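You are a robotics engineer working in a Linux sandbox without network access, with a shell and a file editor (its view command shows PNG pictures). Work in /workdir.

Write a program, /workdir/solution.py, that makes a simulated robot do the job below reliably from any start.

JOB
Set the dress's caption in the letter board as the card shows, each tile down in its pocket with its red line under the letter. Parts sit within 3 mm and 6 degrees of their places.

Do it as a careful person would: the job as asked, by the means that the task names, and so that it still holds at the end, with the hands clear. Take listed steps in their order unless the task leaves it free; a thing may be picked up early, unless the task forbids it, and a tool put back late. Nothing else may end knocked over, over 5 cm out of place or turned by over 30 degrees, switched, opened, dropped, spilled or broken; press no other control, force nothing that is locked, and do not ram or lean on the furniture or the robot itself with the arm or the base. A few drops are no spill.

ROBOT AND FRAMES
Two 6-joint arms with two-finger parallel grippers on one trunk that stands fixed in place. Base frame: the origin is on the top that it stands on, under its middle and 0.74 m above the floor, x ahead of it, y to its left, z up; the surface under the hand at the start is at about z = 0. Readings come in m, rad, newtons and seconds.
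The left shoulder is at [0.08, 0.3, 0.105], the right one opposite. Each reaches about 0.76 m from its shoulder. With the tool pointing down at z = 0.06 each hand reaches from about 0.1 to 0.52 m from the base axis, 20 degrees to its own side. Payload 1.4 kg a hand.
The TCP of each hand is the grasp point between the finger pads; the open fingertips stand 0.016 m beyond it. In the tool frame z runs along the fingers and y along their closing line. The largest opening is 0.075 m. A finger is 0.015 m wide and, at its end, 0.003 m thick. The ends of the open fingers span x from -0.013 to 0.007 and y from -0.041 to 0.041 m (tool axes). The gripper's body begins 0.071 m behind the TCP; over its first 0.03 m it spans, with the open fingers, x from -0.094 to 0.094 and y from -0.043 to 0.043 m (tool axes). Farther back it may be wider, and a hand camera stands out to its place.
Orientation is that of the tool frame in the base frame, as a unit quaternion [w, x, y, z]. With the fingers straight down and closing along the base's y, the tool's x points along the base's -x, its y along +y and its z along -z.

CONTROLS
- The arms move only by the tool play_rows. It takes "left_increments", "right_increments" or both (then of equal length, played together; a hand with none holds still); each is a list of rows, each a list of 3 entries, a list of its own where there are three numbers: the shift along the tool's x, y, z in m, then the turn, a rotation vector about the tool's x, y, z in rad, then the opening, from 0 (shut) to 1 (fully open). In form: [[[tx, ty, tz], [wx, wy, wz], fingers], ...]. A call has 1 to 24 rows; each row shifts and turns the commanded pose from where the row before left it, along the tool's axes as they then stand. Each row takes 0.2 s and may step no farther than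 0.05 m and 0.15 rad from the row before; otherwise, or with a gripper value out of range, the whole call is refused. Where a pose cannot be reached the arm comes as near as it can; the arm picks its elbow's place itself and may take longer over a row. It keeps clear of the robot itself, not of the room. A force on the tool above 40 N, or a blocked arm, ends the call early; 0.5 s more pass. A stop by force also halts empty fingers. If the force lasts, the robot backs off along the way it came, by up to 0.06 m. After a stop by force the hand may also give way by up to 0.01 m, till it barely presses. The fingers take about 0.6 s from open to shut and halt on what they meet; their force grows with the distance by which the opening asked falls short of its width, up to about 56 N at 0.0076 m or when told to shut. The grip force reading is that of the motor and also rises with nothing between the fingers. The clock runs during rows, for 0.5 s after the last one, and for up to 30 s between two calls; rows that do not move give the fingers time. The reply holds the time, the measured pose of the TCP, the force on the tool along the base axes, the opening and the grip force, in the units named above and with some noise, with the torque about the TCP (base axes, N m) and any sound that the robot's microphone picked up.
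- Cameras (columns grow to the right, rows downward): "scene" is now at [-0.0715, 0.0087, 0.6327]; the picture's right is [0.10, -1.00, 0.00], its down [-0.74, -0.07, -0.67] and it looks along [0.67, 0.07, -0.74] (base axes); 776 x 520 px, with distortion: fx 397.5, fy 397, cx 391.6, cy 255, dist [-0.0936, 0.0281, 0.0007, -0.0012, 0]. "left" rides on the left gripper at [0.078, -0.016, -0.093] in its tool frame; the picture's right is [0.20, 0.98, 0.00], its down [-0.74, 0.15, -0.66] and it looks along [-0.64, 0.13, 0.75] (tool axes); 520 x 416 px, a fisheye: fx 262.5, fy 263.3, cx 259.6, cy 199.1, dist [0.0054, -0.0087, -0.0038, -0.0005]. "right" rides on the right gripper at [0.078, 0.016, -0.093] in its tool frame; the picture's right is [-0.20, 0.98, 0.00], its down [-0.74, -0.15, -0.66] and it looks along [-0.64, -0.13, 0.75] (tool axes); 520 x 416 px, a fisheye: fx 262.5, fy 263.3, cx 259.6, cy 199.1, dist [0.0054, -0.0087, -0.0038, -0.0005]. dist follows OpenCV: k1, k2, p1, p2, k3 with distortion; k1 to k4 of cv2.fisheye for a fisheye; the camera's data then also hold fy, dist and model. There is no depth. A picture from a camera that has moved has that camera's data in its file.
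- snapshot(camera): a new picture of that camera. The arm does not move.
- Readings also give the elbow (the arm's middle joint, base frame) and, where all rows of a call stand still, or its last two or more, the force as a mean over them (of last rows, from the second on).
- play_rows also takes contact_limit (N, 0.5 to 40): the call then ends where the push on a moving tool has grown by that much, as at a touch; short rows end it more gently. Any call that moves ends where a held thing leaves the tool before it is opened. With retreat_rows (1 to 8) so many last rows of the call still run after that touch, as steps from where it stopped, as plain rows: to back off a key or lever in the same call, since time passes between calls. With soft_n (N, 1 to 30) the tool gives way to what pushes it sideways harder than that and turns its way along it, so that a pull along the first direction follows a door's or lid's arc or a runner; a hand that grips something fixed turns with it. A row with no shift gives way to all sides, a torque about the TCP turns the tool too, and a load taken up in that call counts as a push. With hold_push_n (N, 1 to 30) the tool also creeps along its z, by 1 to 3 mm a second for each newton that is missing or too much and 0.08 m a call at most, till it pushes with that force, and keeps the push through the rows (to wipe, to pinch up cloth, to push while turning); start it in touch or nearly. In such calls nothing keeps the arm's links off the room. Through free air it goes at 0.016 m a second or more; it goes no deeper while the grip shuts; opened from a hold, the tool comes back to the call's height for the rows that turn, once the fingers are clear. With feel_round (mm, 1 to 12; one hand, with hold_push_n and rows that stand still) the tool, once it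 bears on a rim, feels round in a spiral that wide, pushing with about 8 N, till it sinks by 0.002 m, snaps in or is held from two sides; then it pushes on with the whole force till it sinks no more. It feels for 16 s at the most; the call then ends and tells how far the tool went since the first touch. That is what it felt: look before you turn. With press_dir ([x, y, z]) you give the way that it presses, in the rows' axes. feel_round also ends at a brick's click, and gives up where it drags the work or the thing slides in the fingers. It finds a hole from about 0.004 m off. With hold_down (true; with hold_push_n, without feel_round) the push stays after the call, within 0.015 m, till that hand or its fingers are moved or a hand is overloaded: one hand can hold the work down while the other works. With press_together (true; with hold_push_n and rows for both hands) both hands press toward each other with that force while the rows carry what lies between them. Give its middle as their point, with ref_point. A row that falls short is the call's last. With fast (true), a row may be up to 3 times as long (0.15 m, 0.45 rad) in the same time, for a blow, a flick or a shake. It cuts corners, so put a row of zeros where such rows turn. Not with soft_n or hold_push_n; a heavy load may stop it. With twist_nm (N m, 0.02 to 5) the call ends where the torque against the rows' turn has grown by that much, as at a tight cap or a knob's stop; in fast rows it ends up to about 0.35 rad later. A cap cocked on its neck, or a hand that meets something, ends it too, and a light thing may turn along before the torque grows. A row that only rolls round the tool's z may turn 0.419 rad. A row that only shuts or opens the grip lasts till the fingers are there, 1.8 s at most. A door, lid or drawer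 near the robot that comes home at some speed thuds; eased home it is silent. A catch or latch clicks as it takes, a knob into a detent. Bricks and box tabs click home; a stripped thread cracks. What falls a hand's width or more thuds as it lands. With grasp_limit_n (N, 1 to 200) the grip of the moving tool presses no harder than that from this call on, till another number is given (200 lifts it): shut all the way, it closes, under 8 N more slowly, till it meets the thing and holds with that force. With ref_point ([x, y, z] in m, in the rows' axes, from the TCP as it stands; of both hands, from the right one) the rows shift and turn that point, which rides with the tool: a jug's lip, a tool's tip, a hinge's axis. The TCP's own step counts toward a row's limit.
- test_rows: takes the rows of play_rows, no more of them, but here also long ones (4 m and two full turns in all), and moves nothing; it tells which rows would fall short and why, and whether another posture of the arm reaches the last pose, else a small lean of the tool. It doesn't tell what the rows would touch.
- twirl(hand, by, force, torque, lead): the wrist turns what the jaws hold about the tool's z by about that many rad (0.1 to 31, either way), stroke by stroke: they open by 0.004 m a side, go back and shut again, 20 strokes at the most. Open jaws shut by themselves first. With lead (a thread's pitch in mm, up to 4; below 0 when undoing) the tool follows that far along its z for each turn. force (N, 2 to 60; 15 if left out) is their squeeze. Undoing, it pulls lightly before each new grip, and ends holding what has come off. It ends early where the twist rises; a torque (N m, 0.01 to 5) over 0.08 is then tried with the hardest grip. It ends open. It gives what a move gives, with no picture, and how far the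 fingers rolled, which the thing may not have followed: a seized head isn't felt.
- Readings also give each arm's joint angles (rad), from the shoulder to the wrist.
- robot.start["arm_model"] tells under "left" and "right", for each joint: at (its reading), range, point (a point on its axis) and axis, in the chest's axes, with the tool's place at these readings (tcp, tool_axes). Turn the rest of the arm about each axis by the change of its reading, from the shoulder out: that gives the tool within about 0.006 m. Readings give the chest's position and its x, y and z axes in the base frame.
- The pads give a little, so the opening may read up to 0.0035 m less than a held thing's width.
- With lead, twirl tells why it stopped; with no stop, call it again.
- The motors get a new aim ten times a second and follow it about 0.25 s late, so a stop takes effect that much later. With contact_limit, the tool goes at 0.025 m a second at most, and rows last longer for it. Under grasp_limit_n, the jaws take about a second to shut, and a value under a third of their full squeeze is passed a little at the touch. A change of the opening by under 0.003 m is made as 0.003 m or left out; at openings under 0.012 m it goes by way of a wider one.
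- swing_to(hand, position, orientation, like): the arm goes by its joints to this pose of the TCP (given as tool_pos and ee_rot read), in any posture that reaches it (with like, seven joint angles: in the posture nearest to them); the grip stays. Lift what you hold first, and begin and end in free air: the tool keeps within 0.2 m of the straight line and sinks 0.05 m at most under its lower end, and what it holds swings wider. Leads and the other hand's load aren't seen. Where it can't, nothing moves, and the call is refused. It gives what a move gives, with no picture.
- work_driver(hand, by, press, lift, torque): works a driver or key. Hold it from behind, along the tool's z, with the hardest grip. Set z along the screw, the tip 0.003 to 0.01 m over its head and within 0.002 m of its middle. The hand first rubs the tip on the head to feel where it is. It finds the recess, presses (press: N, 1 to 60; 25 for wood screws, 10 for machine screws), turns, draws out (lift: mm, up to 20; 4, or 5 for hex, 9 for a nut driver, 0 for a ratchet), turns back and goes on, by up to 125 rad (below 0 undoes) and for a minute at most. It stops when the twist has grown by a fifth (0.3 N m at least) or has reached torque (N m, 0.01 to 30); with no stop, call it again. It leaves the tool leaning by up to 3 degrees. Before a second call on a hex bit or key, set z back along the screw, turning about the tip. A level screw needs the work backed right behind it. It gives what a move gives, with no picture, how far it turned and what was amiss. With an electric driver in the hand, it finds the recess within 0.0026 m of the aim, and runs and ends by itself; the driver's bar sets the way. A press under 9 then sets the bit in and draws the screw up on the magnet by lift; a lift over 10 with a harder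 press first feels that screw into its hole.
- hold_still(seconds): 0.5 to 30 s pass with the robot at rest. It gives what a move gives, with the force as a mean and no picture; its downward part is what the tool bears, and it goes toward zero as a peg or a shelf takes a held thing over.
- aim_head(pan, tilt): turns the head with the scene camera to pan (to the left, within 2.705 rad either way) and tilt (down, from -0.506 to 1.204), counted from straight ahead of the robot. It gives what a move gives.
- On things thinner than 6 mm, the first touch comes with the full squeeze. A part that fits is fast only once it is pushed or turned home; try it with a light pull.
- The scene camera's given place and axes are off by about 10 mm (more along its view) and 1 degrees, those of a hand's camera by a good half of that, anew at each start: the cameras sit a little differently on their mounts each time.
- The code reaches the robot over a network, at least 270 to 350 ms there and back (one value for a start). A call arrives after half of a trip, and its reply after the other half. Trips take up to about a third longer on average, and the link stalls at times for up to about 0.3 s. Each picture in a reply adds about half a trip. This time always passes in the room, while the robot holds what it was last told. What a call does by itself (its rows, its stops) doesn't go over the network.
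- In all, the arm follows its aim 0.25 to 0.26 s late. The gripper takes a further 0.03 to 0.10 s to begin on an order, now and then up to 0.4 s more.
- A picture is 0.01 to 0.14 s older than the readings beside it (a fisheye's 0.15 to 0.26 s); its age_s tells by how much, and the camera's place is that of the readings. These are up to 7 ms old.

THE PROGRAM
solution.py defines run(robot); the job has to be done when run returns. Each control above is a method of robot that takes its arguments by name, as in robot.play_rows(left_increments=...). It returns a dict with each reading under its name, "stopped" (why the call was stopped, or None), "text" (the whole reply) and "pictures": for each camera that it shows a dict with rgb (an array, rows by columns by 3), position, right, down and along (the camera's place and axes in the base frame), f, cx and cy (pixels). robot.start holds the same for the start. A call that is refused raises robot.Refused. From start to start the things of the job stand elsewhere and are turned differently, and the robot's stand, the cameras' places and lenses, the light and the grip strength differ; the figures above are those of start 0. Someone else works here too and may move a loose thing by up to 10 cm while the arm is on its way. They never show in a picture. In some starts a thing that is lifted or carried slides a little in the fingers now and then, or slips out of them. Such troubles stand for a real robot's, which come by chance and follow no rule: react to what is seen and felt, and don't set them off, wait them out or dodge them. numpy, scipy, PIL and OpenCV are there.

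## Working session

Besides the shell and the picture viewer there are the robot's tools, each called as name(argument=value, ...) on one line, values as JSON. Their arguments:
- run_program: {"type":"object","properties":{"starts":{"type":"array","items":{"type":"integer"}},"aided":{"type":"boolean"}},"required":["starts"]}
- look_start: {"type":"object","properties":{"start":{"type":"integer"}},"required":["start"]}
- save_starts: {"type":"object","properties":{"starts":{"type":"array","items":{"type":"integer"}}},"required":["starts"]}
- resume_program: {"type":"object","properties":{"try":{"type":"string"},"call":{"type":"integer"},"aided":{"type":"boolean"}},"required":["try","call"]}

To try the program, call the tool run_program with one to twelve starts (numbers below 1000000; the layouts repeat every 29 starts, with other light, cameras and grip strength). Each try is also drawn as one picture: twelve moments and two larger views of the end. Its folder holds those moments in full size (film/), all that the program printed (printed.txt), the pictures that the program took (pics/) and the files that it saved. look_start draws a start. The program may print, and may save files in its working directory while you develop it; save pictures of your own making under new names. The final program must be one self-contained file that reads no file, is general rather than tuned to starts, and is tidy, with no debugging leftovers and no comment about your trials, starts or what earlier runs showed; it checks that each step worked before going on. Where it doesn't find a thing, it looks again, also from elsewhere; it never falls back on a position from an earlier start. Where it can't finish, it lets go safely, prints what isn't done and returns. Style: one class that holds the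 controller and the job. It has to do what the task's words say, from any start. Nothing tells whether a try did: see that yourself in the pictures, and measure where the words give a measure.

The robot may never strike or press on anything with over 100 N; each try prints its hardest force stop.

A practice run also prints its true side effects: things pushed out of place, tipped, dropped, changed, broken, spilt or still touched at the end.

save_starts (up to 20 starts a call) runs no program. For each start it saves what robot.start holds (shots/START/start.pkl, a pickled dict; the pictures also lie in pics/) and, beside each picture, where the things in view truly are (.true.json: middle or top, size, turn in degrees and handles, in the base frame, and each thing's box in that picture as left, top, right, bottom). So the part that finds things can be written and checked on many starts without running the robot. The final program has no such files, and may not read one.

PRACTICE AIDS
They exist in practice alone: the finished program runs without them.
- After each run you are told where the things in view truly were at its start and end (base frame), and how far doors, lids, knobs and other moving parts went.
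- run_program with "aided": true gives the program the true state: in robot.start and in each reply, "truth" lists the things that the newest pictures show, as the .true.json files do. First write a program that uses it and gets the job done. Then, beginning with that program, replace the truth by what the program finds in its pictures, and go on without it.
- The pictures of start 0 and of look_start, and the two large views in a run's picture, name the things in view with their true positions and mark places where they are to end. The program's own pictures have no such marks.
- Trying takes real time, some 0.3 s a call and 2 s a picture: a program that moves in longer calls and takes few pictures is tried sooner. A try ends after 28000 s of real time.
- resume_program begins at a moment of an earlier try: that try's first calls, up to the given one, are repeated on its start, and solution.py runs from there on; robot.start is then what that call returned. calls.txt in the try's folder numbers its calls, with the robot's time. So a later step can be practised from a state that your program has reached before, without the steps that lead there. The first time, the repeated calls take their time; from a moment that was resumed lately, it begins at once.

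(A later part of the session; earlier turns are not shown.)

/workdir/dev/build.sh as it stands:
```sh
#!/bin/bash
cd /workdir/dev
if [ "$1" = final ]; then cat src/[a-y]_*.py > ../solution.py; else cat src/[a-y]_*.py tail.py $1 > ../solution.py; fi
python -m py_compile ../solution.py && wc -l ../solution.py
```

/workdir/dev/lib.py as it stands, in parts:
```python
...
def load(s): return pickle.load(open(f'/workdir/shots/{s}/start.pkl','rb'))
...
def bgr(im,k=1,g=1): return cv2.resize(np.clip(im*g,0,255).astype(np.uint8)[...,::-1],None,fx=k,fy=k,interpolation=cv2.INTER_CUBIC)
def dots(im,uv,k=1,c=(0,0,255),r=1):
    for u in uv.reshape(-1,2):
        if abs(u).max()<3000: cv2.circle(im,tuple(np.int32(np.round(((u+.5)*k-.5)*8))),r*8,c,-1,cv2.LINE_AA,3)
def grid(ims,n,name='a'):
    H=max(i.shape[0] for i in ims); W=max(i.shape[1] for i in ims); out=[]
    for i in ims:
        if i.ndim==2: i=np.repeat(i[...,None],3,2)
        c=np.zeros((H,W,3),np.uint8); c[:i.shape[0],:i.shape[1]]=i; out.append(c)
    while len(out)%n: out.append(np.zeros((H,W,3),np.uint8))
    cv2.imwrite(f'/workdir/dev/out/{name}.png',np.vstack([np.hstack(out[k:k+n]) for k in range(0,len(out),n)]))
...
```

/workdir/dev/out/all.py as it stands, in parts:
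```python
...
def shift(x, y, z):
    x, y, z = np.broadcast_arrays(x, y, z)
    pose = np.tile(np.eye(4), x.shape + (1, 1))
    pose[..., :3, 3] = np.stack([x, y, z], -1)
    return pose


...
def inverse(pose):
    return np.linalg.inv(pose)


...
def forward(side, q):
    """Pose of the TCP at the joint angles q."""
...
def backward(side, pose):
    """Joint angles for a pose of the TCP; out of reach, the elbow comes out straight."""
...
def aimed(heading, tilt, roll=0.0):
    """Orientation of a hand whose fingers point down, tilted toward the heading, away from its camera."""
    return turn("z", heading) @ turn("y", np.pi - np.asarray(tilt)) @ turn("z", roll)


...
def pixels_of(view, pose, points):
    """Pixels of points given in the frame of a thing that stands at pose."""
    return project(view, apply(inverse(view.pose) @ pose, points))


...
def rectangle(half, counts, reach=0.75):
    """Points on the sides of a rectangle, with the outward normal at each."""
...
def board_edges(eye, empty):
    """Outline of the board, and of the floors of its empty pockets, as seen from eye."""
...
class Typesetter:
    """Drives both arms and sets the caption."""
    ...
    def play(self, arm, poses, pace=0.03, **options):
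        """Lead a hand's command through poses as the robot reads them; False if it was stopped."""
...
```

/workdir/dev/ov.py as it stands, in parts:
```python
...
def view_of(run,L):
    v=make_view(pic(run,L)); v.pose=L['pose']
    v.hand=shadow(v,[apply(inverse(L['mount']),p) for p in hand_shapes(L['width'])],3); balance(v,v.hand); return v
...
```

View /workdir/dev/out/a.png

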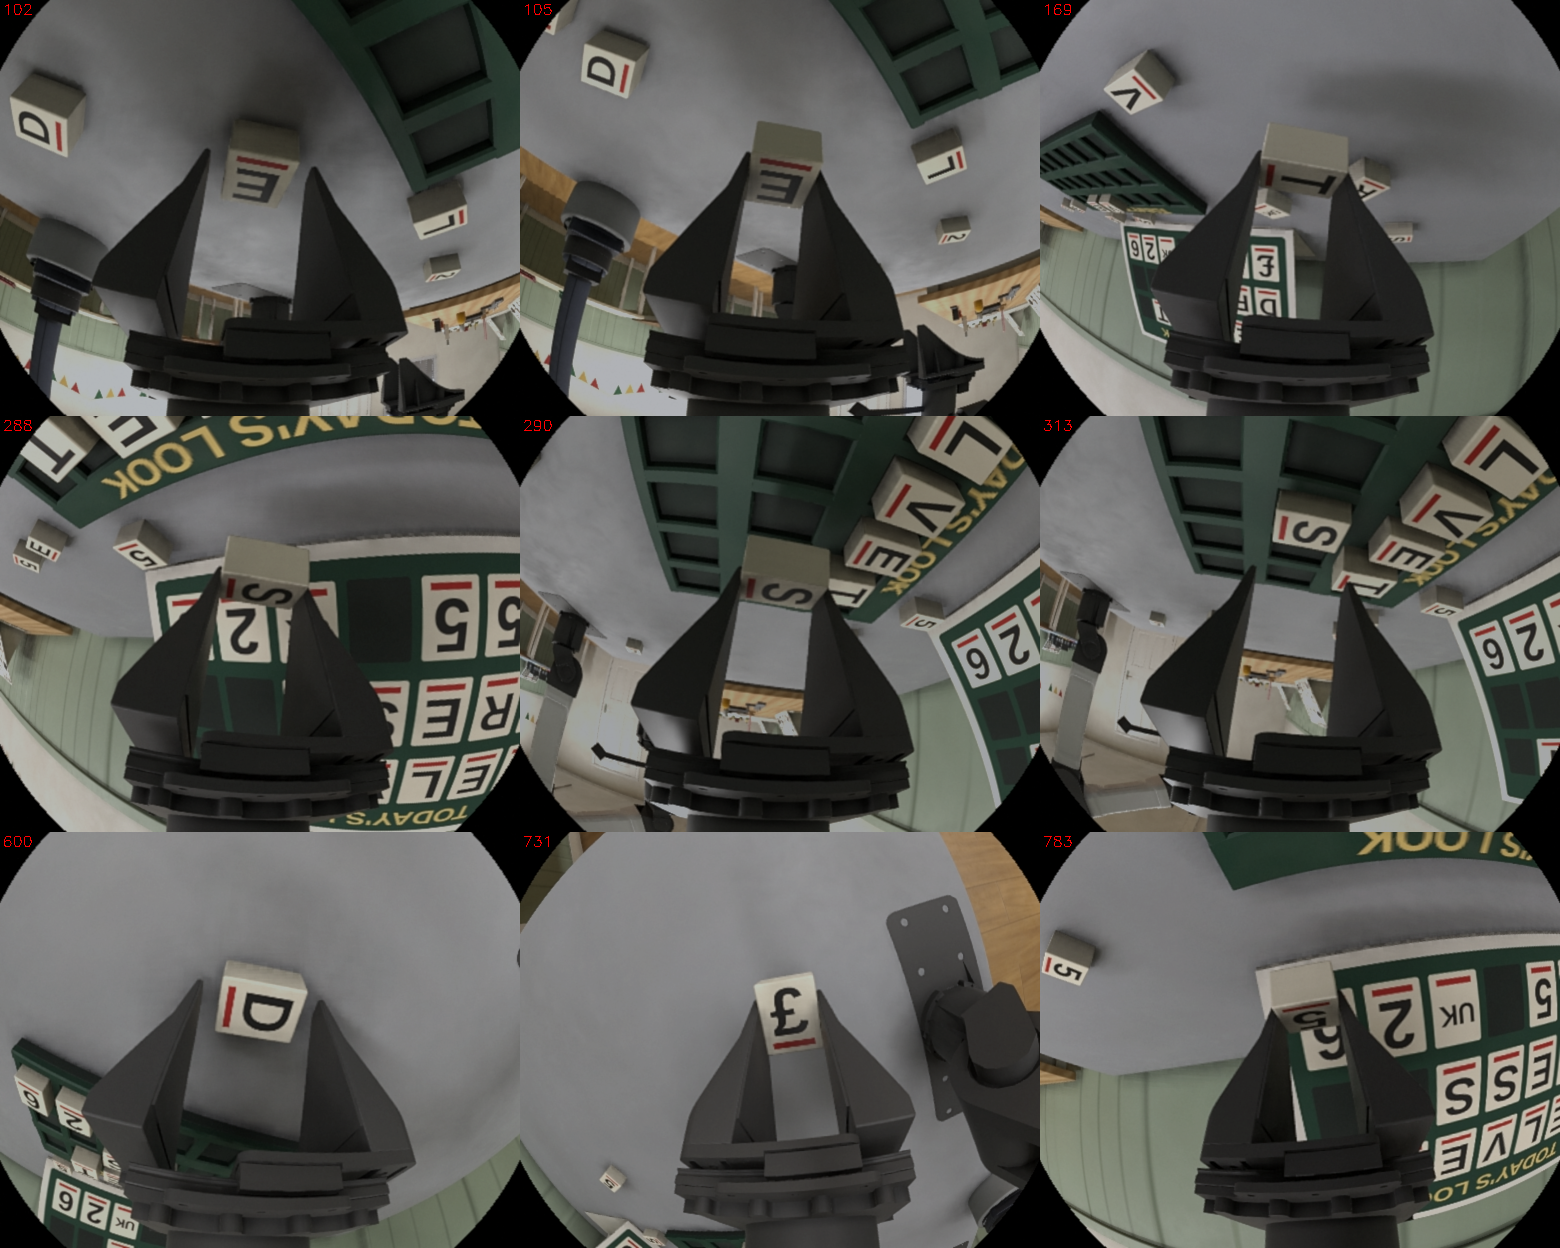

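```bash
cd /workdir/dev; ls ../runs/012_start1; sed -n 100,125p ../runs/012_start1/calls.txt | cut -c1-300; cat base_exp.py; sed -n '/^ 768 PICK/,/^ 854/p' ../runs/012_start1/trace.txt | cut -c1-140 | head -90
```

```text
calls.txt
film
film.png
log.pkl
pics
printed.txt
solution.py
trace.txt
100 225.0 s play_rows
101 226.0 s play_rows
102 226.4 s snapshot
103 229.7 s play_rows
104 231.7 s play_rows
105 232.1 s snapshot
106 239.0 s play_rows
107 239.4 s snapshot
108 241.4 s play_rows
109 243.0 s play_rows
110 244.3 s play_rows
111 245.4 s play_rows
112 246.5 s play_rows
113 246.9 s snapshot
114 248.3 s play_rows
115 249.3 s play_rows
116 250.4 s play_rows
117 250.8 s snapshot
118 252.7 s play_rows
119 253.0 s snapshot
120 254.8 s play_rows
121 256.7 s play_rows
122 257.1 s snapshot
123 263.0 s play_rows
124 263.4 s snapshot
125 265.4 s play_rows
import numpy as np, pickle, time
from scipy.spatial.transform import Rotation as Rot
np.set_printoptions(precision=4,suppress=True,linewidth=170)
def grasp_R(psi,th): return Rot.from_euler('ZY',[psi,-th]).as_matrix()@np.diag([-1.,1,-1])
def quat(R): return [float(v) for v in Rot.from_matrix(R).as_quat(scalar_first=True)]
class X:
    def __init__(s,robot):
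        s.r=robot; s.log=[]; s.cmd={}; s.open={'left':1.,'right':1.}; s.last=robot.start; s.log.append(('start',None,robot.start))
    def rec(s,tag,rep):
        s.last=rep; s.log.append((tag,{k:(v[0].copy(),v[1].copy()) for k,v in s.cmd.items()},rep)); return rep
    def pose(s,h):
        return np.array(s.last[h+'_tool_pos']),Rot.from_quat(s.last[h+'_ee_rot'],scalar_first=True).as_matrix()
    def show(s,h,tag=''):
        p,R=s.pose(h); c=s.cmd.get(h,(p,R))
        print(tag,'t',s.last['t'],'p',p,'err mm',np.round((p-c[0])*1e3,1),'deg',np.round(np.degrees(Rot.from_matrix(R@c[1].T).as_rotvec()),2),'F',s.last[h+'_ft_force'],'w',s.last[h+'_gripper_width'],s.last[h+'_gripper_force'],s.last['stopped'],list(s.last.get('pictures',{})))
    def swing(s,h,p,R,tag='swing'):
        s.cmd[h]=(np.array(p,float),R)
        s.rec(tag,s.r.swing_to(hand=h,position=[float(v) for v in p],orientation=quat(R))); s.show(h,tag)
    def move(s,h,p,R=None,op=None,step=0.03,n=None,still=0,tag='move',**kw):
        p0,R0=s.cmd[h]; R=R0 if R is None else R; p=np.array(p,float)
        if op is not None: s.open[h]=op
        w=Rot.from_matrix(R0.T@R).as_rotvec()
        n=n or int(max(1,np.ceil(np.linalg.norm(p-p0)/step),np.ceil(np.linalg.norm(w)/0.12)))
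        rows=[];Rc=R0
        for i in range(n):
            rows.append([list(map(float,Rc.T@(p-p0)/n)),list(map(float,w/n)),s.open[h]]); Rc=Rc@Rot.from_rotvec(w/n).as_matrix()
        rows+=[[[0,0,0],[0,0,0],s.open[h]]]*still
        s.cmd[h]=(p,R)
        for i in range(0,len(rows),24):
            s.rec(tag,s.r.play_rows(**{h+'_increments':rows[i:i+24]},**kw))
        s.show(h,tag)
    def snap(s,c,tag='snap'): return s.rec(tag,s.r.snapshot(camera=c))
    def save(s): pickle.dump(s.log,open('log.pkl','wb'))
 768 PICK 5 [573.9 -79.3  -1.0] right q1 tilt30 inc0 w30 -> 15 cost 0.9
 771   look r board False  None 
 773    nudge 2 [ 0.8 -0.4  0.9] lead [ 1.2  1.5 -0.8]
 774   look r board False  None 
 776    nudge 2 [-0.5  0.8 -1.6] lead [ 1.2  0.7 -1.4]
 777   look r board False  None 
 779    nudge 2 [-0.3 -0.1  0.3] lead [ 0.5  3.4 -0.1]
 780   look r board False  None 
 783   look r board False  None 
 783    grip True [ 0.1  0.3  0.4  0.2  0.0 -0.0] 0.72 33
 783  picked True 0.0296 [ 0.1  0.9  1.2  0.5  0.0 -0.0]
 785   look r board True  0.72 115 [-1.4  2.5  0.7 -0.2 -0.0 -0.5]
 785    grip True [ 0.1  0.0  0.5  1.1  0.0 -0.0] 0.72 33
 785    offset [ 1.1 -2.2 32.7  0.8 -0.3  0.2]
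 787    nudge 2 [0.2 0.0 0.3] lead [ 1.4 -0.8 -1.1]
 790    nudge 3 [ 0.6 -1.6 -0.9] lead [-0.6  1.5  1.1]
 791   look r board True  0.75 91 [-1.2  3.3  2.3 -0.1  0.2 -0.6]
 791    grip True [ 0.1  0.7 -0.6 -0.5 -0.1  0.0] 0.72 33
 791    offset [ 2.0 -1.6  5.9 -1.0 -0.4 -0.1]
 794    nudge 3 [ 0.8 -1.2 -1.5] lead [0.6 2.4 4.3]
 795   look r board True  0.70 89 [-0.2  0.7  0.4 -0.3 -0.1 -0.2]
 795    grip True [ 0.1 -0.2  0.2  0.4 -0.0 -0.0] 0.74 34
 795    offset [ 1.0  0.3  8.4  0.4 -0.3 -0.2]
 798    nudge 3 [0.4 0.2 2.0] lead [0.9 2.7 0.5]
 799   look r board True  0.70 92 [-1.1  1.2  1.2 -0.3 -0.0 -0.3]
 799    grip True [-0.1 -0.3  0.6  1.1 -0.0 -0.0] 0.72 33
 799    offset [-0.1 -0.5 11.4  1.2  0.1 -0.0]
 800    nudge 1 [-1.4  0.7  7.0] lead [ 2.7  2.2 -6.3]
 801   look r board True  0.74 86 [-1.3  0.6  0.7 -0.3 -0.1 -0.3]
 801    grip True [-0.3  4.6  2.1 10.1  0.1  0.0] 0.70 32
 801    offset [-0.8  3.3  4.9 10.7  0.5  0.3]
 802    offset [-0.7  5.7  7.4 10.4  0.4 -0.1]
 805    nudge 3 [-2.8 -2.9  0.0] lead [ -2.5 -10.9  -9.9]
 806   look r board True  0.77 105 [ 1.2  1.6  0.2 -0.0 -0.0 -0.2]
 806    grip True [-0.9 -5.0  0.8 -5.3  1.5  2.3] 0.48 22
 806    offset [-0.2 -9.0 10.2 -4.7  3.1  2.6]
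 808 TEXT right hand out of reach, approached as far as the arm can: row 1 (row 1: joint 4 at its end (1 is at the shoulder); short by 0.005
 809    nudge 3 [-4.6 -2.3 -0.5] lead [ 12.8 -20.1 -10.1]
 810   look r board True  0.71 91 [ 1.4  1.7 -0.3 -0.0 -0.2 -0.3]
 810    grip True [ 0.0 -0.1  0.1 -0.0  0.0  0.0] 0.85 39
 810    offset [ 0.2 -6.5  9.5 -0.6  0.8 -0.0]
 813    nudge 3 [-2.1 -3.0 -0.7] lead [ 18.7 -28.9 -13.9]
 814   look r board True  0.68 88 [ 0.9  2.2 -0.5 -0.3 -0.6 -0.3]
 814    grip True [-0.0 -0.1  0.1  0.2  0.0 -0.0] 0.85 40
 814    offset [ 0.7 -3.4  9.6  0.2  0.6  0.3]
 817    nudge 3 [-2.0 -3.2  0.3] lead [ 19.7 -38.2 -19.5]
 818   look r board True  0.67 88 [ 0.8  2.0  0.1 -0.3 -0.4 -0.4]
 818    grip True [-0.1 -0.2  0.2  0.1  0.1 -0.0] 0.85 40
 818    offset [ 0.8 -3.2 10.3  0.4  1.1  0.1]
 821    nudge 3 [-1.6 -3.2  0.2] lead [ 19.1 -48.5 -24.8]
 822   look r board True  0.70 94 [ 1.6  1.6  0.2 -0.4 -0.4 -0.2]
 822    grip True [ 0.1 -0.5  0.9  1.2  0.0 -0.1] 0.91 41
 822    offset [ 0.7 -2.8 11.0  1.7  1.2  0.0]
 823    nudge 1 [-2.1 -0.7 11.3] lead [ 18.9 -52.1 -37.1]
 824   look r board True  0.75 98 [-0.8  0.9 -0.4 -0.2 -0.3 -0.3]
 824    grip True [ 0.1  1.6 -1.1  2.0 -0.1  0.1] 0.84 41
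 824    offset [-0.1 -0.2  6.7  3.4  1.1  0.4]
 825    offset [ 1.3 -0.4  4.6  3.2  1.0  0.4]
 827 TEXT right hand out of reach, approached as far as the arm can: row 2 (row 2: joint 4 at its end (1 is at the shoulder); short by 0.005
 828 TEXT right hand out of reach, approached as far as the arm can: row 2 (row 2: joint 4 at its end (1 is at the shoulder); short by 0.005
 828    nudge 3 [-0.1 -3.0 -4.6] lead [ -1.5 -81.5 -22.6]
 829   look r board True  0.74 97 [ 2.6  1.3 -0.7 -0.5 -0.6 -0.2]
 829    grip True [ 0.1  0.2 -1.1 -1.2 -0.1  0.1] 0.85 41
 829    offset [ 0.1  0.3  5.3  0.7  3.2 -0.0]
 830 TEXT right hand out of reach, approached as far as the arm can: row 2 (row 2: joint 4 at its end (1 is at the shoulder); short by 0.004
 831 TEXT right hand out of reach, approached as far as the arm can: row 1 (row 1: joint 4 at its end (1 is at the shoulder); short by 0.005
 832 TEXT right hand out of reach, approached as far as the arm can: row 1 (row 1: joint 4 at its end (1 is at the shoulder); short by 0.006
 832    nudge 3 [ -0.6 -13.8  -6.1] lead [-11.5 -68.0  -8.8]
 833   look r board True  0.55 74 [ 3.5  1.7 -0.5 -0.6 -1.3  0.1]
 833    grip True [ 0.1 -0.6  0.7  1.9 -0.1  0.0] 0.98 47
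 833    offset [12.3 -0.3  3.9  2.7  0.9 -0.6]
 834 TEXT right hand out of reach, approached as far as the arm can: row 1 (row 1: joint 4 at its end (1 is at the shoulder); short by 0.004
 835 TEXT right hand out of reach, approached as far as the arm can: row 1 (row 1: joint 4 at its end (1 is at the shoulder); short by 0.004
 836 TEXT right hand out of reach, approached as far as the arm can: row 1 (row 1: joint 4 at its end (1 is at the shoulder); short by 0.004
 836    nudge 3 [ -1.4 -14.0  -6.0] lead [-24.8 -65.9   0.6]
 837   look r board True  0.49 65 [ 3.1  1.5 -0.4 -0.6 -0.8  0.0]
 837    grip True [-0.1 -0.3  0.3  0.3  0.0  0.0] 0.98 47
 837    offset [13.3 -0.2  3.7  2.6  1.5 -0.4]
 838 TEXT right hand out of reach, approached as far as the arm can: row 1 (row 1: joint 4 at its end (1 is at the shoulder); short by 0.005
 839 TEXT right hand out of reach, approached as far as the arm can: row 1 (row 1: joint 4 at its end (1 is at the shoulder); short by 0.006
 840 TEXT right hand out of reach, approached as far as the arm can: row 1 (row 1: joint 4 at its end (1 is at the shoulder); short by 0.005
 840    nudge 3 [ -1.9 -14.6  -5.7] lead [-39.5 -61.6  12.5]
 841   look r board True  0.51 68 [ 3.3  1.6 -0.6 -0.6 -0.9 -0.0]
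 841    grip True [-0.1 -0.2  0.2 -0.0  0.1  0.0] 1.00 48
 841    offset [13.8 -0.4  4.0  2.4  1.6 -0.1]
 842 TEXT right hand out of reach, approached as far as the arm can: row 1 (row 1: joint 4 at its end (1 is at the shoulder); short by 0.006
 843 TEXT right hand out of reach, approached as far as the arm can: row 1 (row 1: joint 4 at its end (1 is at the shoulder); short by 0.006
 844 TEXT right hand out of reach, approached as far as the arm can: row 1 (row 1: joint 4 at its end (1 is at the shoulder); short by 0.006
 844    nudge 3 [ -7.6 -27.1  -6.6] lead [-47.4 -43.6  26.2]
 845   look r board False LOST 0.44 60 [ 3.3 -1.1 -3.3 -0.8 -1.9  1.0]
```

```bash
cd /workdir/dev; cat > x_fric.py <<'EOF'

def run(robot):
    J=Typesetter(robot); log=[]; rng=np.random.default_rng(1)
    class W:
        def play_rows(s,**k):
            s.last=robot.play_rows(**k); return s.last
    J.robot=w=W()
    for arm in J.arms:
        s=arm.side
        for P in [shift(0.45,0.3*s,0.10)@aimed(0,0.1),shift(0.66,0.3*s,0.10)@aimed(0,0.7),shift(0.25,0.3*s,0.10)@aimed(0.4,-0.2),shift(0.35,0.12*s,0.09)@aimed(-0.9*s,0.2)]:
            J.play(arm,[P]); q0=backward(s,P); q=q0.copy()
            for i in range(22):
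                sc=rng.choice([0.002,0.005,0.01,0.03])
                if i%2: q=q+rng.normal(0,sc,6)
                else: q=backward(s,shift(*rng.normal(0,sc*0.3,3))@forward(s,q))
                if i%7==6: q=q0.copy()
                J.play(arm,[forward(s,q)],pace=0.01)
                log.append((s,q.copy(),np.array(w.last[arm.name+'_joint angles']),arm.read.copy(),arm.command.copy(),np.array(w.last[arm.name+'_ft_force']),0))
                if i%6==5:
                    J.play(arm,[arm.command]*5)
                    log.append((s,q.copy(),np.array(w.last[arm.name+'_joint angles']),arm.read.copy(),arm.command.copy(),np.array(w.last[arm.name+'_ft_force']),1))
        J.play(arm,[shift(0.3,0.3*s,0.12)@aimed(0,0)])
    _pk.dump(log,open('fric.pkl','wb'))
EOF
./build.sh x_fric.py
```

```text
1379 ../solution.py
```

run_program(starts=[1])

```text
start 1: the program ran to its end; ended at 282 s after 210 calls; force stops 0; side effects: none; picture: runs/013_start1/film.png
truly, at the start (base frame, m): letter board middle [0.426, 0.054, 0.01], turned -91.0 degrees; letter tile middle [0.316, 0.28, 0.01], turned -175.0 degrees; letter tile middle [0.266, -0.041, 0.01], turned 126.0 degrees; letter tile middle [0.335, -0.145, 0.01], turned 89.0 degrees; letter tile middle [0.214, 0.181, 0.01], turned -108.0 degrees; letter tile middle [0.519, -0.172, 0.01], turned 103.0 degrees; letter tile middle [0.361, 0.384, 0.01], turned -24.0 degrees; letter tile middle [0.212, 0.059, 0.01], turned 16.0 degrees; letter tile middle [0.458, 0.411, 0.01], turned -131.0 degrees; letter tile middle [0.534, 0.244, 0.01], turned -169.0 degrees; letter tile middle [0.566, 0.032, 0.01], turned -32.0 degrees; letter tile middle [0.179, -0.37, 0.01], turned 167.0 degrees; letter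 tile middle [0.519, -0.237, 0.01], turned -69.0 degrees; letter tile middle [0.572, -0.077, 0.01], turned -92.0 degrees; letter tile middle [0.508, 0.305, 0.01], turned -61.0 degrees; letter tile middle [0.322, -0.29, 0.01], turned -115.0 degrees
truly, at the end (base frame, m): letter board middle [0.426, 0.054, 0.01], turned -91.0 degrees; letter tile middle [0.316, 0.28, 0.01], turned -175.0 degrees; letter tile middle [0.266, -0.041, 0.01], turned 126.0 degrees; letter tile middle [0.285, -0.137, 0.01], turned 90.0 degrees; letter tile middle [0.214, 0.181, 0.01], turned -108.0 degrees; letter tile middle [0.519, -0.172, 0.01], turned 103.0 degrees; letter tile middle [0.361, 0.384, 0.01], turned -24.0 degrees; letter tile middle [0.212, 0.059, 0.01], turned 16.0 degrees; letter tile middle [0.458, 0.411, 0.01], turned -131.0 degrees; letter tile middle [0.534, 0.244, 0.01], turned -169.0 degrees; letter tile middle [0.566, 0.032, 0.01], turned -32.0 degrees; letter tile middle [0.179, -0.37, 0.01], turned 167.0 degrees; letter tile middle [0.519, -0.237, 0.01], turned -69.0 degrees; letter tile middle [0.572, -0.077, 0.01], turned -92.0 degrees; letter tile middle [0.508, 0.305, 0.01], turned -61.0 degrees; letter tile middle [0.322, -0.29, 0.01], turned -115.0 degrees
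```

```bash
cd /workdir/dev; cat > a4.py <<'EOF'
from lib import *
import matplotlib; matplotlib.use('Agg'); import matplotlib.pyplot as plt
L=pickle.load(open('../runs/013_start1/fric.pkl','rb'))
s=np.array([l[0] for l in L]); qc=np.array([l[1] for l in L]); qj=np.array([l[2] for l in L]); still=np.array([l[6] for l in L])
qr=np.array([backward(l[0],l[3]) for l in L]); qj6=qj[:,[0,1,3,4,5,6]]
print('IK of read vs joints',(qr-qj6).mean(0),(qr-qj6).std(0))
print(np.c_[qr[:3],qj6[:3]])
lead=qc-qr; dq=np.diff(qr,axis=0,prepend=qr[:1]); dc=np.diff(qc,axis=0,prepend=qc[:1])
print('creep',np.abs(dq[still==1]).max(0),dq[still==1].std(0))
fig,ax=plt.subplots(3,2,figsize=(14,11))
for j,a in enumerate(ax.flat):
    g=(np.arange(len(L))//25)%4
    for k in range(4):
        m=(g==k)&(still==0); a.scatter(np.clip(dq[m,j],-.03,.03)*1e3,lead[m,j]*1e3,c='rgbk'[k],s=14,marker='o')
    a.set_title(f'joint {j} lead vs move (mrad)'); a.grid()
plt.tight_layout(); plt.savefig('out/a.png',dpi=80)
EOF
python a4.py
```

```text
Traceback (most recent call last):
  File "/workdir/dev/a4.py", line 2, in <module>
    import matplotlib; matplotlib.use('Agg'); import matplotlib.pyplot as plt
    ^^^^^^^^^^^^^^^^^
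ModuleNotFoundError: No module named 'matplotlib'
```

View /workdir/dev/out/a.png

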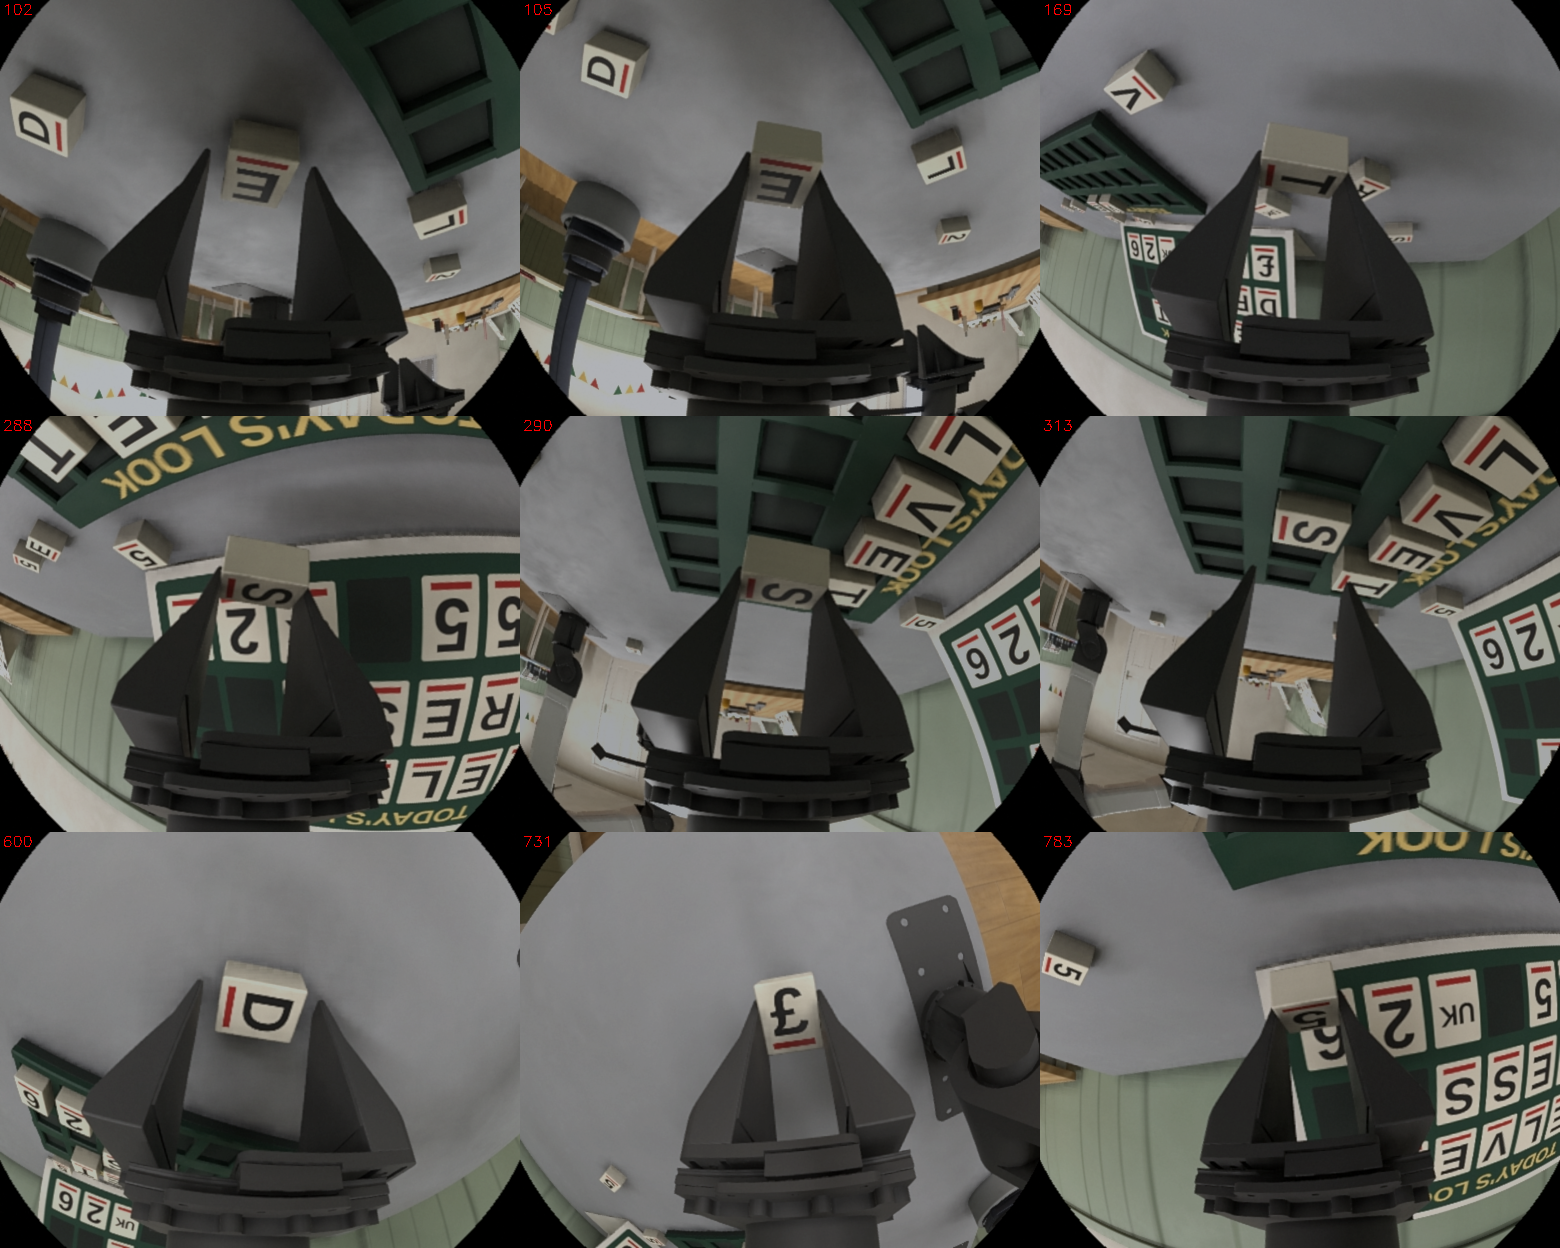

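```bash
cd /workdir/dev; cat >> lib.py <<'EOF'
def scatter(x,y,g=None,xr=None,yr=None,title='',size=(420,280)):
    W,H=size; im=np.full((H,W,3),255,np.uint8); x=np.asarray(x,float); y=np.asarray(y,float)
    xr=xr or (x.min(),x.max()); yr=yr or (y.min(),y.max()); g=np.zeros(len(x),int) if g is None else g
    P=lambda a,b:(int((a-xr[0])/(xr[1]-xr[0])*(W-20)+10),int(H-10-(b-yr[0])/(yr[1]-yr[0])*(H-20)))
    cv2.line(im,P(xr[0],0),P(xr[1],0),(180,)*3); cv2.line(im,P(0,yr[0]),P(0,yr[1]),(180,)*3); cv2.rectangle(im,(0,0),(W-1,H-1),0)
    for a,b,k in zip(x,y,g): cv2.circle(im,P(np.clip(a,*xr),np.clip(b,*yr)),2,[(0,0,255),(0,160,0),(255,0,0),(0,0,0),(200,0,200),(0,160,220)][int(k)%6],-1)
    cv2.putText(im,f'{title} x{np.round(xr,1)} y{np.round(yr,1)}',(4,14),0,.42,0); return im
EOF
cat > a4.py <<'EOF'
from lib import *
L=pickle.load(open('../runs/013_start1/fric.pkl','rb'))
s=np.array([l[0] for l in L]); qc=np.array([l[1] for l in L]); qj=np.array([l[2] for l in L]); still=np.array([l[6] for l in L])
qr=np.array([backward(l[0],l[3]) for l in L]); qj6=qj[:,[0,1,3,4,5,6]]
print('IK of read vs joints',(qr-qj6).mean(0),(qr-qj6).std(0))
print(np.c_[qr[:2],qj6[:2]])
lead=qc-qr; dq=np.diff(qr,axis=0,prepend=qr[:1]); dc=np.diff(qc,axis=0,prepend=qc[:1])
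print('creep',np.abs(dq[still==1]).max(0),dq[still==1].std(0))
g=(np.arange(len(L))//25)%4; m=still==0
grid([scatter(dq[m,j]*1e3,lead[m,j]*1e3,g[m],(-30,30),(-12,12),f'j{j} lead vs move') for j in range(6)],3)
EOF
python a4.py
```

```text
IK of read vs joints [-0.1184  0.0002 -0.0003  0.0003 -1.5772 -0.0001] [0.4046 0.0014 0.0023 0.0017 0.0901 0.3121]
[[ 0.0037  0.55    1.2139  1.2816 -0.0002 -0.0003 -0.003   0.552   1.213   1.281   1.571  -0.002 ]
 [ 0.0109  0.5538  1.2094  1.2825 -0.001   0.0089 -0.01    0.553   1.211   1.281   1.571  -0.009 ]]
creep [0.0024 0.0033 0.005  0.0043 0.0038 0.0043] [0.001  0.0013 0.0019 0.0016 0.0011 0.0012]
```

View /workdir/dev/out/a.png

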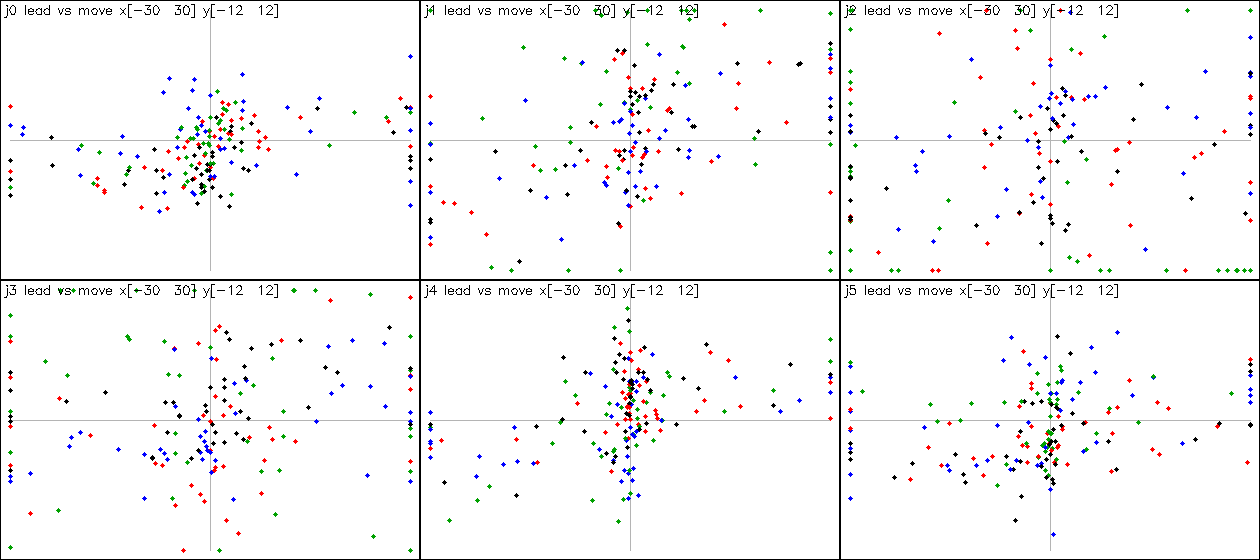

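```bash
cd /workdir/dev; cat >> a4.py <<'EOF'
np.set_printoptions(precision=1,suppress=True,linewidth=200,floatmode='fixed',formatter={'float':lambda v:f'{v:6.1f}'})
for i in list(range(0,25))+list(range(50,75)):
    dp=(L[i][4]-L[i-1][4])[:3,3]*1e3; e=(L[i][4]-L[i][3])[:3,3]*1e3
    print(i,still[i],'dcmd',np.clip(dc[i]*1e3,-999,999),'lead',lead[i]*1e3,'dp',dp,'e',e)
EOF
python a4.py | tail -50
```

```text
0 0 dcmd [   0.0    0.0    0.0    0.0    0.0    0.0] lead [  -2.5    4.8   -5.9   -2.8    0.0    1.5] dp [ 100.9  421.1    7.5] e [   2.0   -0.9   -0.5]
1 0 dcmd [   9.1    4.5   -5.4    5.8    3.6    2.9] lead [  -0.7    5.5   -6.8    2.1    4.5   -4.8] dp [  -0.2    4.3   -0.3] e [   1.0    0.3   -0.4]
2 0 dcmd [ -15.8   22.5  -29.4    7.0    1.5  -15.7] lead [  -6.2    7.2  -10.4    8.2    4.7   -4.2] dp [   4.9   -6.6   -1.5] e [   0.3   -1.9   -0.1]
3 0 dcmd [ -14.5   18.0    1.2   -8.8  -23.5   -7.7] lead [  -4.8    1.6   -0.4    0.4   -1.8   -3.4] dp [   1.5  -10.0   -7.2] e [  -0.1   -2.4   -0.5]
4 0 dcmd [   1.8   -0.7   -1.2    2.0   -0.2    1.8] lead [  -3.5   -1.3    0.6    0.4   -1.7   -4.1] dp [  -0.2    0.8    0.6] e [  -0.3   -1.9    0.4]
5 0 dcmd [ -81.3  -56.7   -5.2  -12.7    6.4    6.5] lead [   3.1   -9.7    5.8   -4.1    0.8    6.3] dp [   2.4  -31.3   22.6] e [  -0.2    1.7    2.3]
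6 1 dcmd [   0.0    0.0    0.0    0.0    0.0    0.0] lead [   2.7  -10.0    5.4   -3.4    0.7    7.9] dp [  -0.0    0.0   -0.0] e [  -0.3    1.6    2.5]
7 0 dcmd [  99.5    7.3   40.4   11.5   12.2   11.0] lead [   3.0   -1.1    3.9   -0.7    1.8    1.0] dp [  -9.6   42.4  -12.3] e [  -0.7    1.5   -0.5]
8 0 dcmd [   1.3    1.3   -1.0   -3.3    0.3    0.2] lead [   2.3   -1.6    5.2   -4.6    2.3   -0.6] dp [   1.0    0.6   -0.3] e [  -0.1    1.3   -0.7]
9 0 dcmd [  -1.6  -28.6   77.7  -49.1    0.2   -1.5] lead [   0.8   -8.8    4.0   -4.2    2.5   -2.2] dp [  -6.1   -0.6   -8.5] e [   0.2    0.6    2.2]
10 0 dcmd [  -2.9    2.9    1.1  -15.2   17.8   26.7] lead [  -0.4   -2.4   -4.2   -1.4    5.5   -0.6] dp [   3.4    3.0   -1.5] e [   1.4    0.7    1.9]
11 0 dcmd [  16.2  -31.3   65.1  -34.1   -1.8   16.1] lead [   2.1   -5.8   -7.4    7.2   -0.9    3.6] dp [  -7.4    6.6   -4.5] e [   0.2    0.8    3.9]
12 0 dcmd [  26.4  -32.2   27.4   -0.6  -37.5   -9.4] lead [   1.7   -4.3   -1.6    5.6   -2.6   -2.5] dp [  -6.3    3.2    5.0] e [  -0.9    0.1    2.0]
13 1 dcmd [   0.0    0.0    0.0    0.0    0.0    0.0] lead [   1.9   -4.3   -2.0    6.0   -2.5   -4.3] dp [   0.0    0.0    0.0] e [  -0.9    0.1    2.1]
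14 0 dcmd [ -22.3   10.9   23.5  -34.8    2.7  -22.1] lead [  -3.5    4.8   -1.3    3.9    0.0   -5.5] dp [   2.5   -8.8  -10.0] e [  -0.7   -1.6   -1.4]
15 0 dcmd [ -17.1   76.9 -193.8  137.1   18.3   -9.9] lead [  -4.7    6.2   -7.1    2.8    6.3   -0.4] dp [  12.9   -3.8   19.9] e [   0.9   -0.8   -0.6]
16 0 dcmd [  -1.2   -0.7   -0.7    1.4    0.1   -1.2] lead [  -3.5    5.8   -5.0    1.2    6.2   -1.2] dp [  -0.2   -0.5    0.5] e [   0.8   -0.4   -0.9]
17 0 dcmd [   1.3    4.5   -1.7   -7.4   -0.6   -2.2] lead [  -1.5   -2.0    9.9  -10.5    5.5   -0.6] dp [   2.2    0.3   -1.4] e [   0.3    0.3   -1.8]
18 0 dcmd [  -5.8    1.0    5.6   -6.6    0.6   -5.8] lead [  -1.1   -1.4   13.9  -13.1    3.6   -2.4] dp [   0.3   -2.4   -1.8] e [  -0.0    0.1   -2.9]
19 0 dcmd [   1.8    1.4   -1.3   -0.0    0.9    0.9] lead [   1.8   -0.7    8.0   -7.9    0.5   -2.6] dp [   0.3    0.9   -0.2] e [   0.1    0.7   -1.8]
20 1 dcmd [   0.0    0.0    0.0    0.0    0.0    0.0] lead [   1.8   -0.6    7.1   -7.0    0.5   -2.6] dp [  -0.0    0.0    0.0] e [   0.1    0.7   -1.6]
21 0 dcmd [  -0.7    3.4   -2.2   -1.2    0.1   -0.7] lead [   0.4    2.4    3.9   -6.8    0.6   -3.9] dp [   0.8   -0.3   -0.8] e [   0.8    0.1   -1.9]
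22 0 dcmd [   2.1   -4.5   -0.3    0.1   -2.9    0.7] lead [   0.9   -4.5    8.5   -9.3   -0.4    1.3] dp [   0.1    0.4    1.7] e [   0.3    0.4   -0.5]
23 0 dcmd [   2.5   -5.0    0.5   13.7    1.7    8.3] lead [   0.6   -8.0    3.7   -3.8    1.9    0.7] dp [  -3.4    1.6    2.0] e [   0.1    0.6    2.0]
24 0 dcmd [   6.1    1.9   -4.4   -7.6    8.8   -0.6] lead [   1.9   -6.1    2.2   -4.2    0.8    2.9] dp [   2.8    3.8    0.2] e [   0.5    1.0    1.7]
50 0 dcmd [ 110.2 -881.3  999.0  529.5  -53.7 -286.2] lead [  -6.1    1.5    9.5   -5.7   -3.5   -7.3] dp [-408.9    0.4   -9.1] e [  -1.0   -2.2   -2.2]
51 0 dcmd [  -1.3   -1.1   -2.5    1.0   -2.3   -1.5] lead [  -4.8    0.6    6.8   -4.8   -7.0   -3.7] dp [   0.5   -0.6    0.7] e [  -0.5   -2.3   -1.5]
52 0 dcmd [  -2.5    4.0    8.1  -12.2   -0.5   -2.5] lead [  -5.0    0.2   11.8   -7.2   -7.3   -4.2] dp [   0.6   -0.6   -3.0] e [  -1.3   -2.5   -2.4]
53 0 dcmd [  12.6    7.8  -42.4   23.1  -21.0  -33.8] lead [   2.7   -0.9    1.3   -0.1   -5.2    4.9] dp [   7.1   -1.6    8.1] e [  -0.3   -0.1    0.1]
54 0 dcmd [   0.5    0.2    3.7   -3.8    0.1    0.5] lead [   5.6    1.7    1.4    1.2   -5.6    3.6] dp [  -0.1    0.1   -1.0] e [  -0.6    0.3   -0.3]
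55 0 dcmd [   9.1   -3.0   -7.7    3.1   -1.8    1.6] lead [   3.0   -2.9    1.2    0.6   -2.7    3.5] dp [   1.3    1.8    2.1] e [  -0.4    0.2    0.4]
56 1 dcmd [   0.0    0.0    0.0    0.0    0.0    0.0] lead [   0.9   -1.7    0.7   -0.2   -2.9    3.4] dp [   0.0    0.0   -0.0] e [  -0.1   -0.2    0.2]
57 0 dcmd [ -13.7  -16.1   47.8   -9.6   26.4   40.2] lead [   0.3   -5.3    6.2   -3.1    0.8    2.8] dp [ -11.8    2.0   -6.5] e [  -1.0    0.2   -0.4]
58 0 dcmd [   1.4   -0.9   -1.7    0.2    0.9   -0.5] lead [   0.1   -6.0    4.3   -3.0    1.4    0.8] dp [   0.4    0.4    0.4] e [  -0.5    0.2    0.0]
59 0 dcmd [ -20.7    6.6    5.6  -13.3   -3.9  -20.4] lead [  -0.9   -0.2    4.1   -2.7    0.3   -4.2] dp [   1.9   -5.3   -3.1] e [  -0.4   -0.3   -0.9]
60 0 dcmd [   1.2  -40.8    0.8   -1.6   27.0  -27.4] lead [   2.1   -4.8    3.3   -3.0    1.8   -0.9] dp [   0.3    3.6    6.1] e [  -0.2    0.6   -0.0]
61 0 dcmd [ -28.9   -2.9  -34.3   36.2   -4.2  -28.6] lead [   1.2   -3.9   -8.2    7.0   -1.9    0.8] dp [   1.0   -7.4    9.3] e [   0.5   -0.0    2.7]
62 0 dcmd [  -1.4   -1.5    1.7   -0.1   -3.6    1.3] lead [   2.9   -4.8   -5.3    3.3   -4.7    5.2] dp [  -0.4   -0.8    0.0] e [   0.6    0.0    2.1]
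63 1 dcmd [   0.0    0.0    0.0    0.0    0.0    0.0] lead [   2.6   -4.8   -5.3    3.3   -4.8    4.8] dp [   0.0    0.0   -0.0] e [   0.6   -0.1    2.1]
64 0 dcmd [  -3.0   -5.9   -0.0    5.8   -0.4   -2.9] lead [   5.7   -2.3   -3.9    3.6   -4.9    7.6] dp [  -1.3   -0.8    1.5] e [   0.1    0.6    1.5]
65 0 dcmd [  51.4   45.5   27.9  -27.1  -15.8   78.6] lead [   0.9    7.9    2.0   -2.5   -3.9    4.1] dp [  -1.8   10.3  -14.3] e [   0.0   -0.3   -1.8]
66 0 dcmd [   1.0   30.2  -59.8   29.6    0.2    1.0] lead [   4.6    3.8    0.7    3.1   -3.3    5.8] dp [   9.0    1.3    7.0] e [  -0.9    0.5   -0.5]
67 0 dcmd [   4.0    7.9  -23.5   20.0   53.5   -9.3] lead [   3.5   -1.6    0.3    3.2    2.5   -0.3] dp [   0.5    9.4    3.2] e [  -0.9    1.0    0.5]
68 0 dcmd [ -15.2   -3.9   29.4  -25.6   -3.0  -14.9] lead [  -4.8   -4.9    6.3   -1.6    1.5   -4.2] dp [  -1.4   -4.3   -6.3] e [  -1.2   -1.0   -0.3]
69 0 dcmd [   1.4   -2.9   14.4    0.0    3.2    9.5] lead [   0.9   -4.2    3.0    0.1   -0.0    1.9] dp [  -4.0    0.8   -1.8] e [  -0.8    0.2    0.3]
70 1 dcmd [   0.0    0.0    0.0    0.0    0.0    0.0] lead [   1.8   -2.3    1.8    1.4   -0.1    2.8] dp [   0.0    0.0    0.0] e [  -0.8    0.4    0.3]
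71 0 dcmd [  -4.3    8.4   -4.1   -4.3   -0.9   -4.2] lead [   4.4    0.8   -0.7   -1.5   -1.3    5.5] dp [   2.2   -0.9   -1.2] e [   0.4    0.9   -0.1]
72 0 dcmd [  -3.7   -1.1  -14.0   -0.4  -16.7   13.9] lead [  -0.9   -4.3    0.4   -1.1   -0.7    3.9] dp [   3.9   -2.5    2.7] e [   0.1   -0.1    0.6]
73 0 dcmd [  16.8  -38.6   57.6  -19.4  -36.4    4.0] lead [   0.8   -9.0    5.9   -1.1   -0.9    3.4] dp [ -10.1   -3.7   -3.6] e [  -1.3   -0.0    0.5]
74 0 dcmd [  -2.2  -10.4   -9.2   -1.9   -5.2    9.4] lead [   0.5   -9.2   -0.0   -2.5   -3.7    6.7] dp [   2.9   -0.6    3.2] e [   0.6   -0.2    1.4]
```

```bash
cd /workdir/dev; python ov.py 012_start1 z 795 799 801 806 810 824 | tail -3
```

```text
(no output)
```

View /workdir/dev/out/a.png

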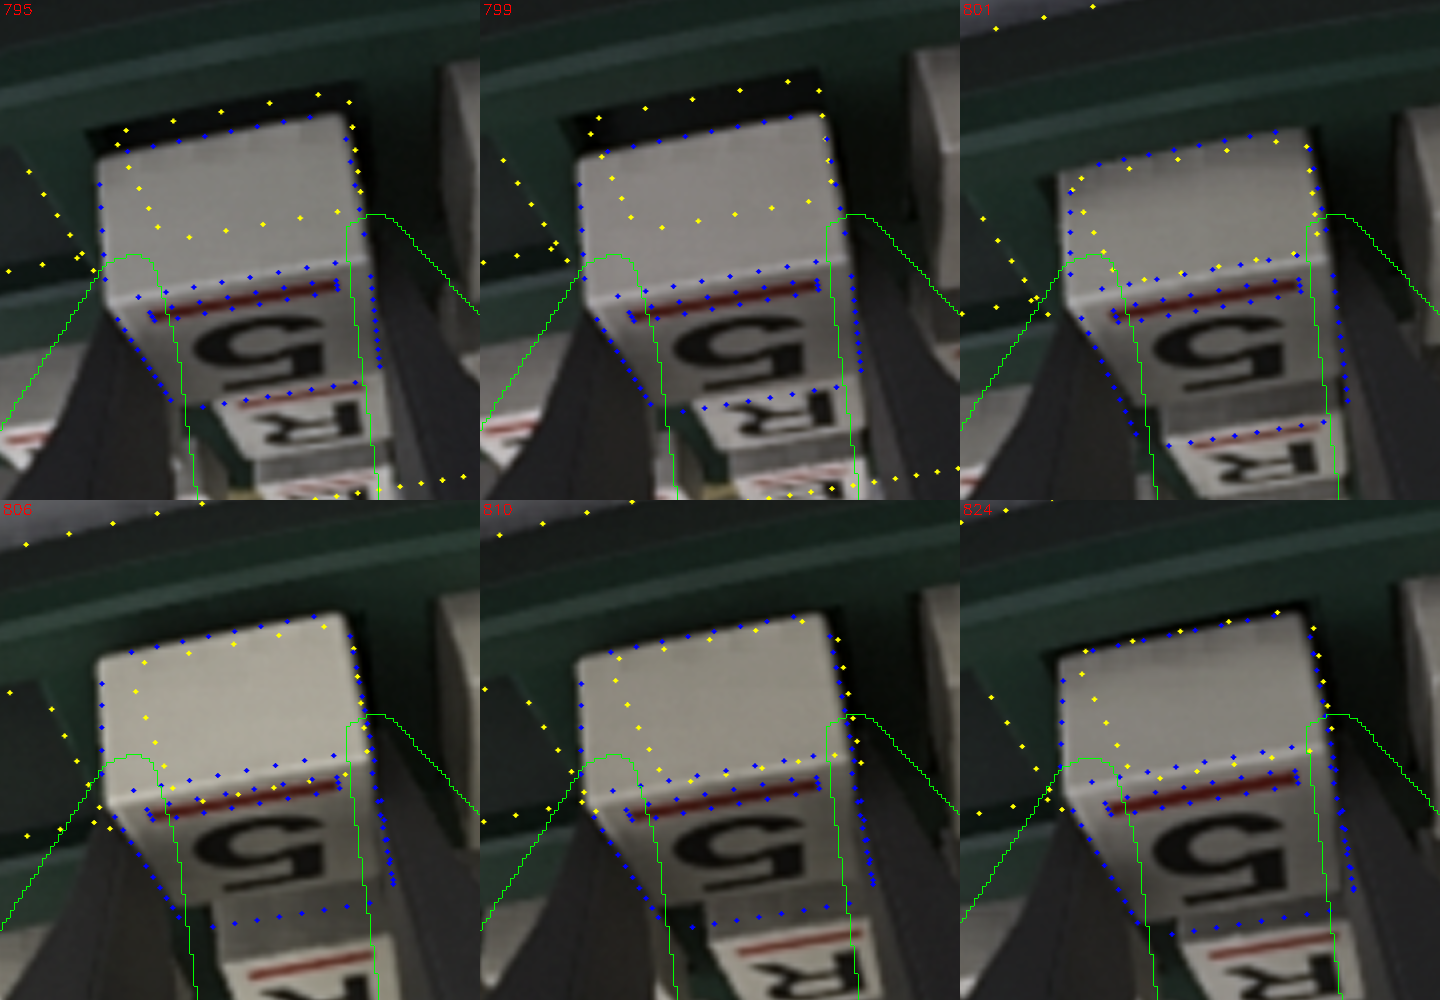

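```bash
cd /workdir/dev; cat > a5.py <<'EOF'
from ov import *
run='012_start1'; log=pickle.load(open(f'/workdir/runs/{run}/log.pkl','rb')); ims=[]
for c,(y,x) in [(122,(0,100)),(613,(0,100))]:
    L=min(log,key=lambda l:abs(l['call']-c)); v=view_of(run,L); k=4
    im=bgr((v.image/255)**.55*255,k,1.2)
    dots(im,pixels_of(v,L['board'],board_edges((inverse(L['board'])@v.pose)[:3,3],[p for p in range(21) if p not in L['filled']])[:,:3]),k,(0,255,255),1)
    ims.append(im[y*k:(y+160)*k,x*k:(x+360)*k])
grid(ims,1)
EOF
python a5.py
```

```text
(no output)
```

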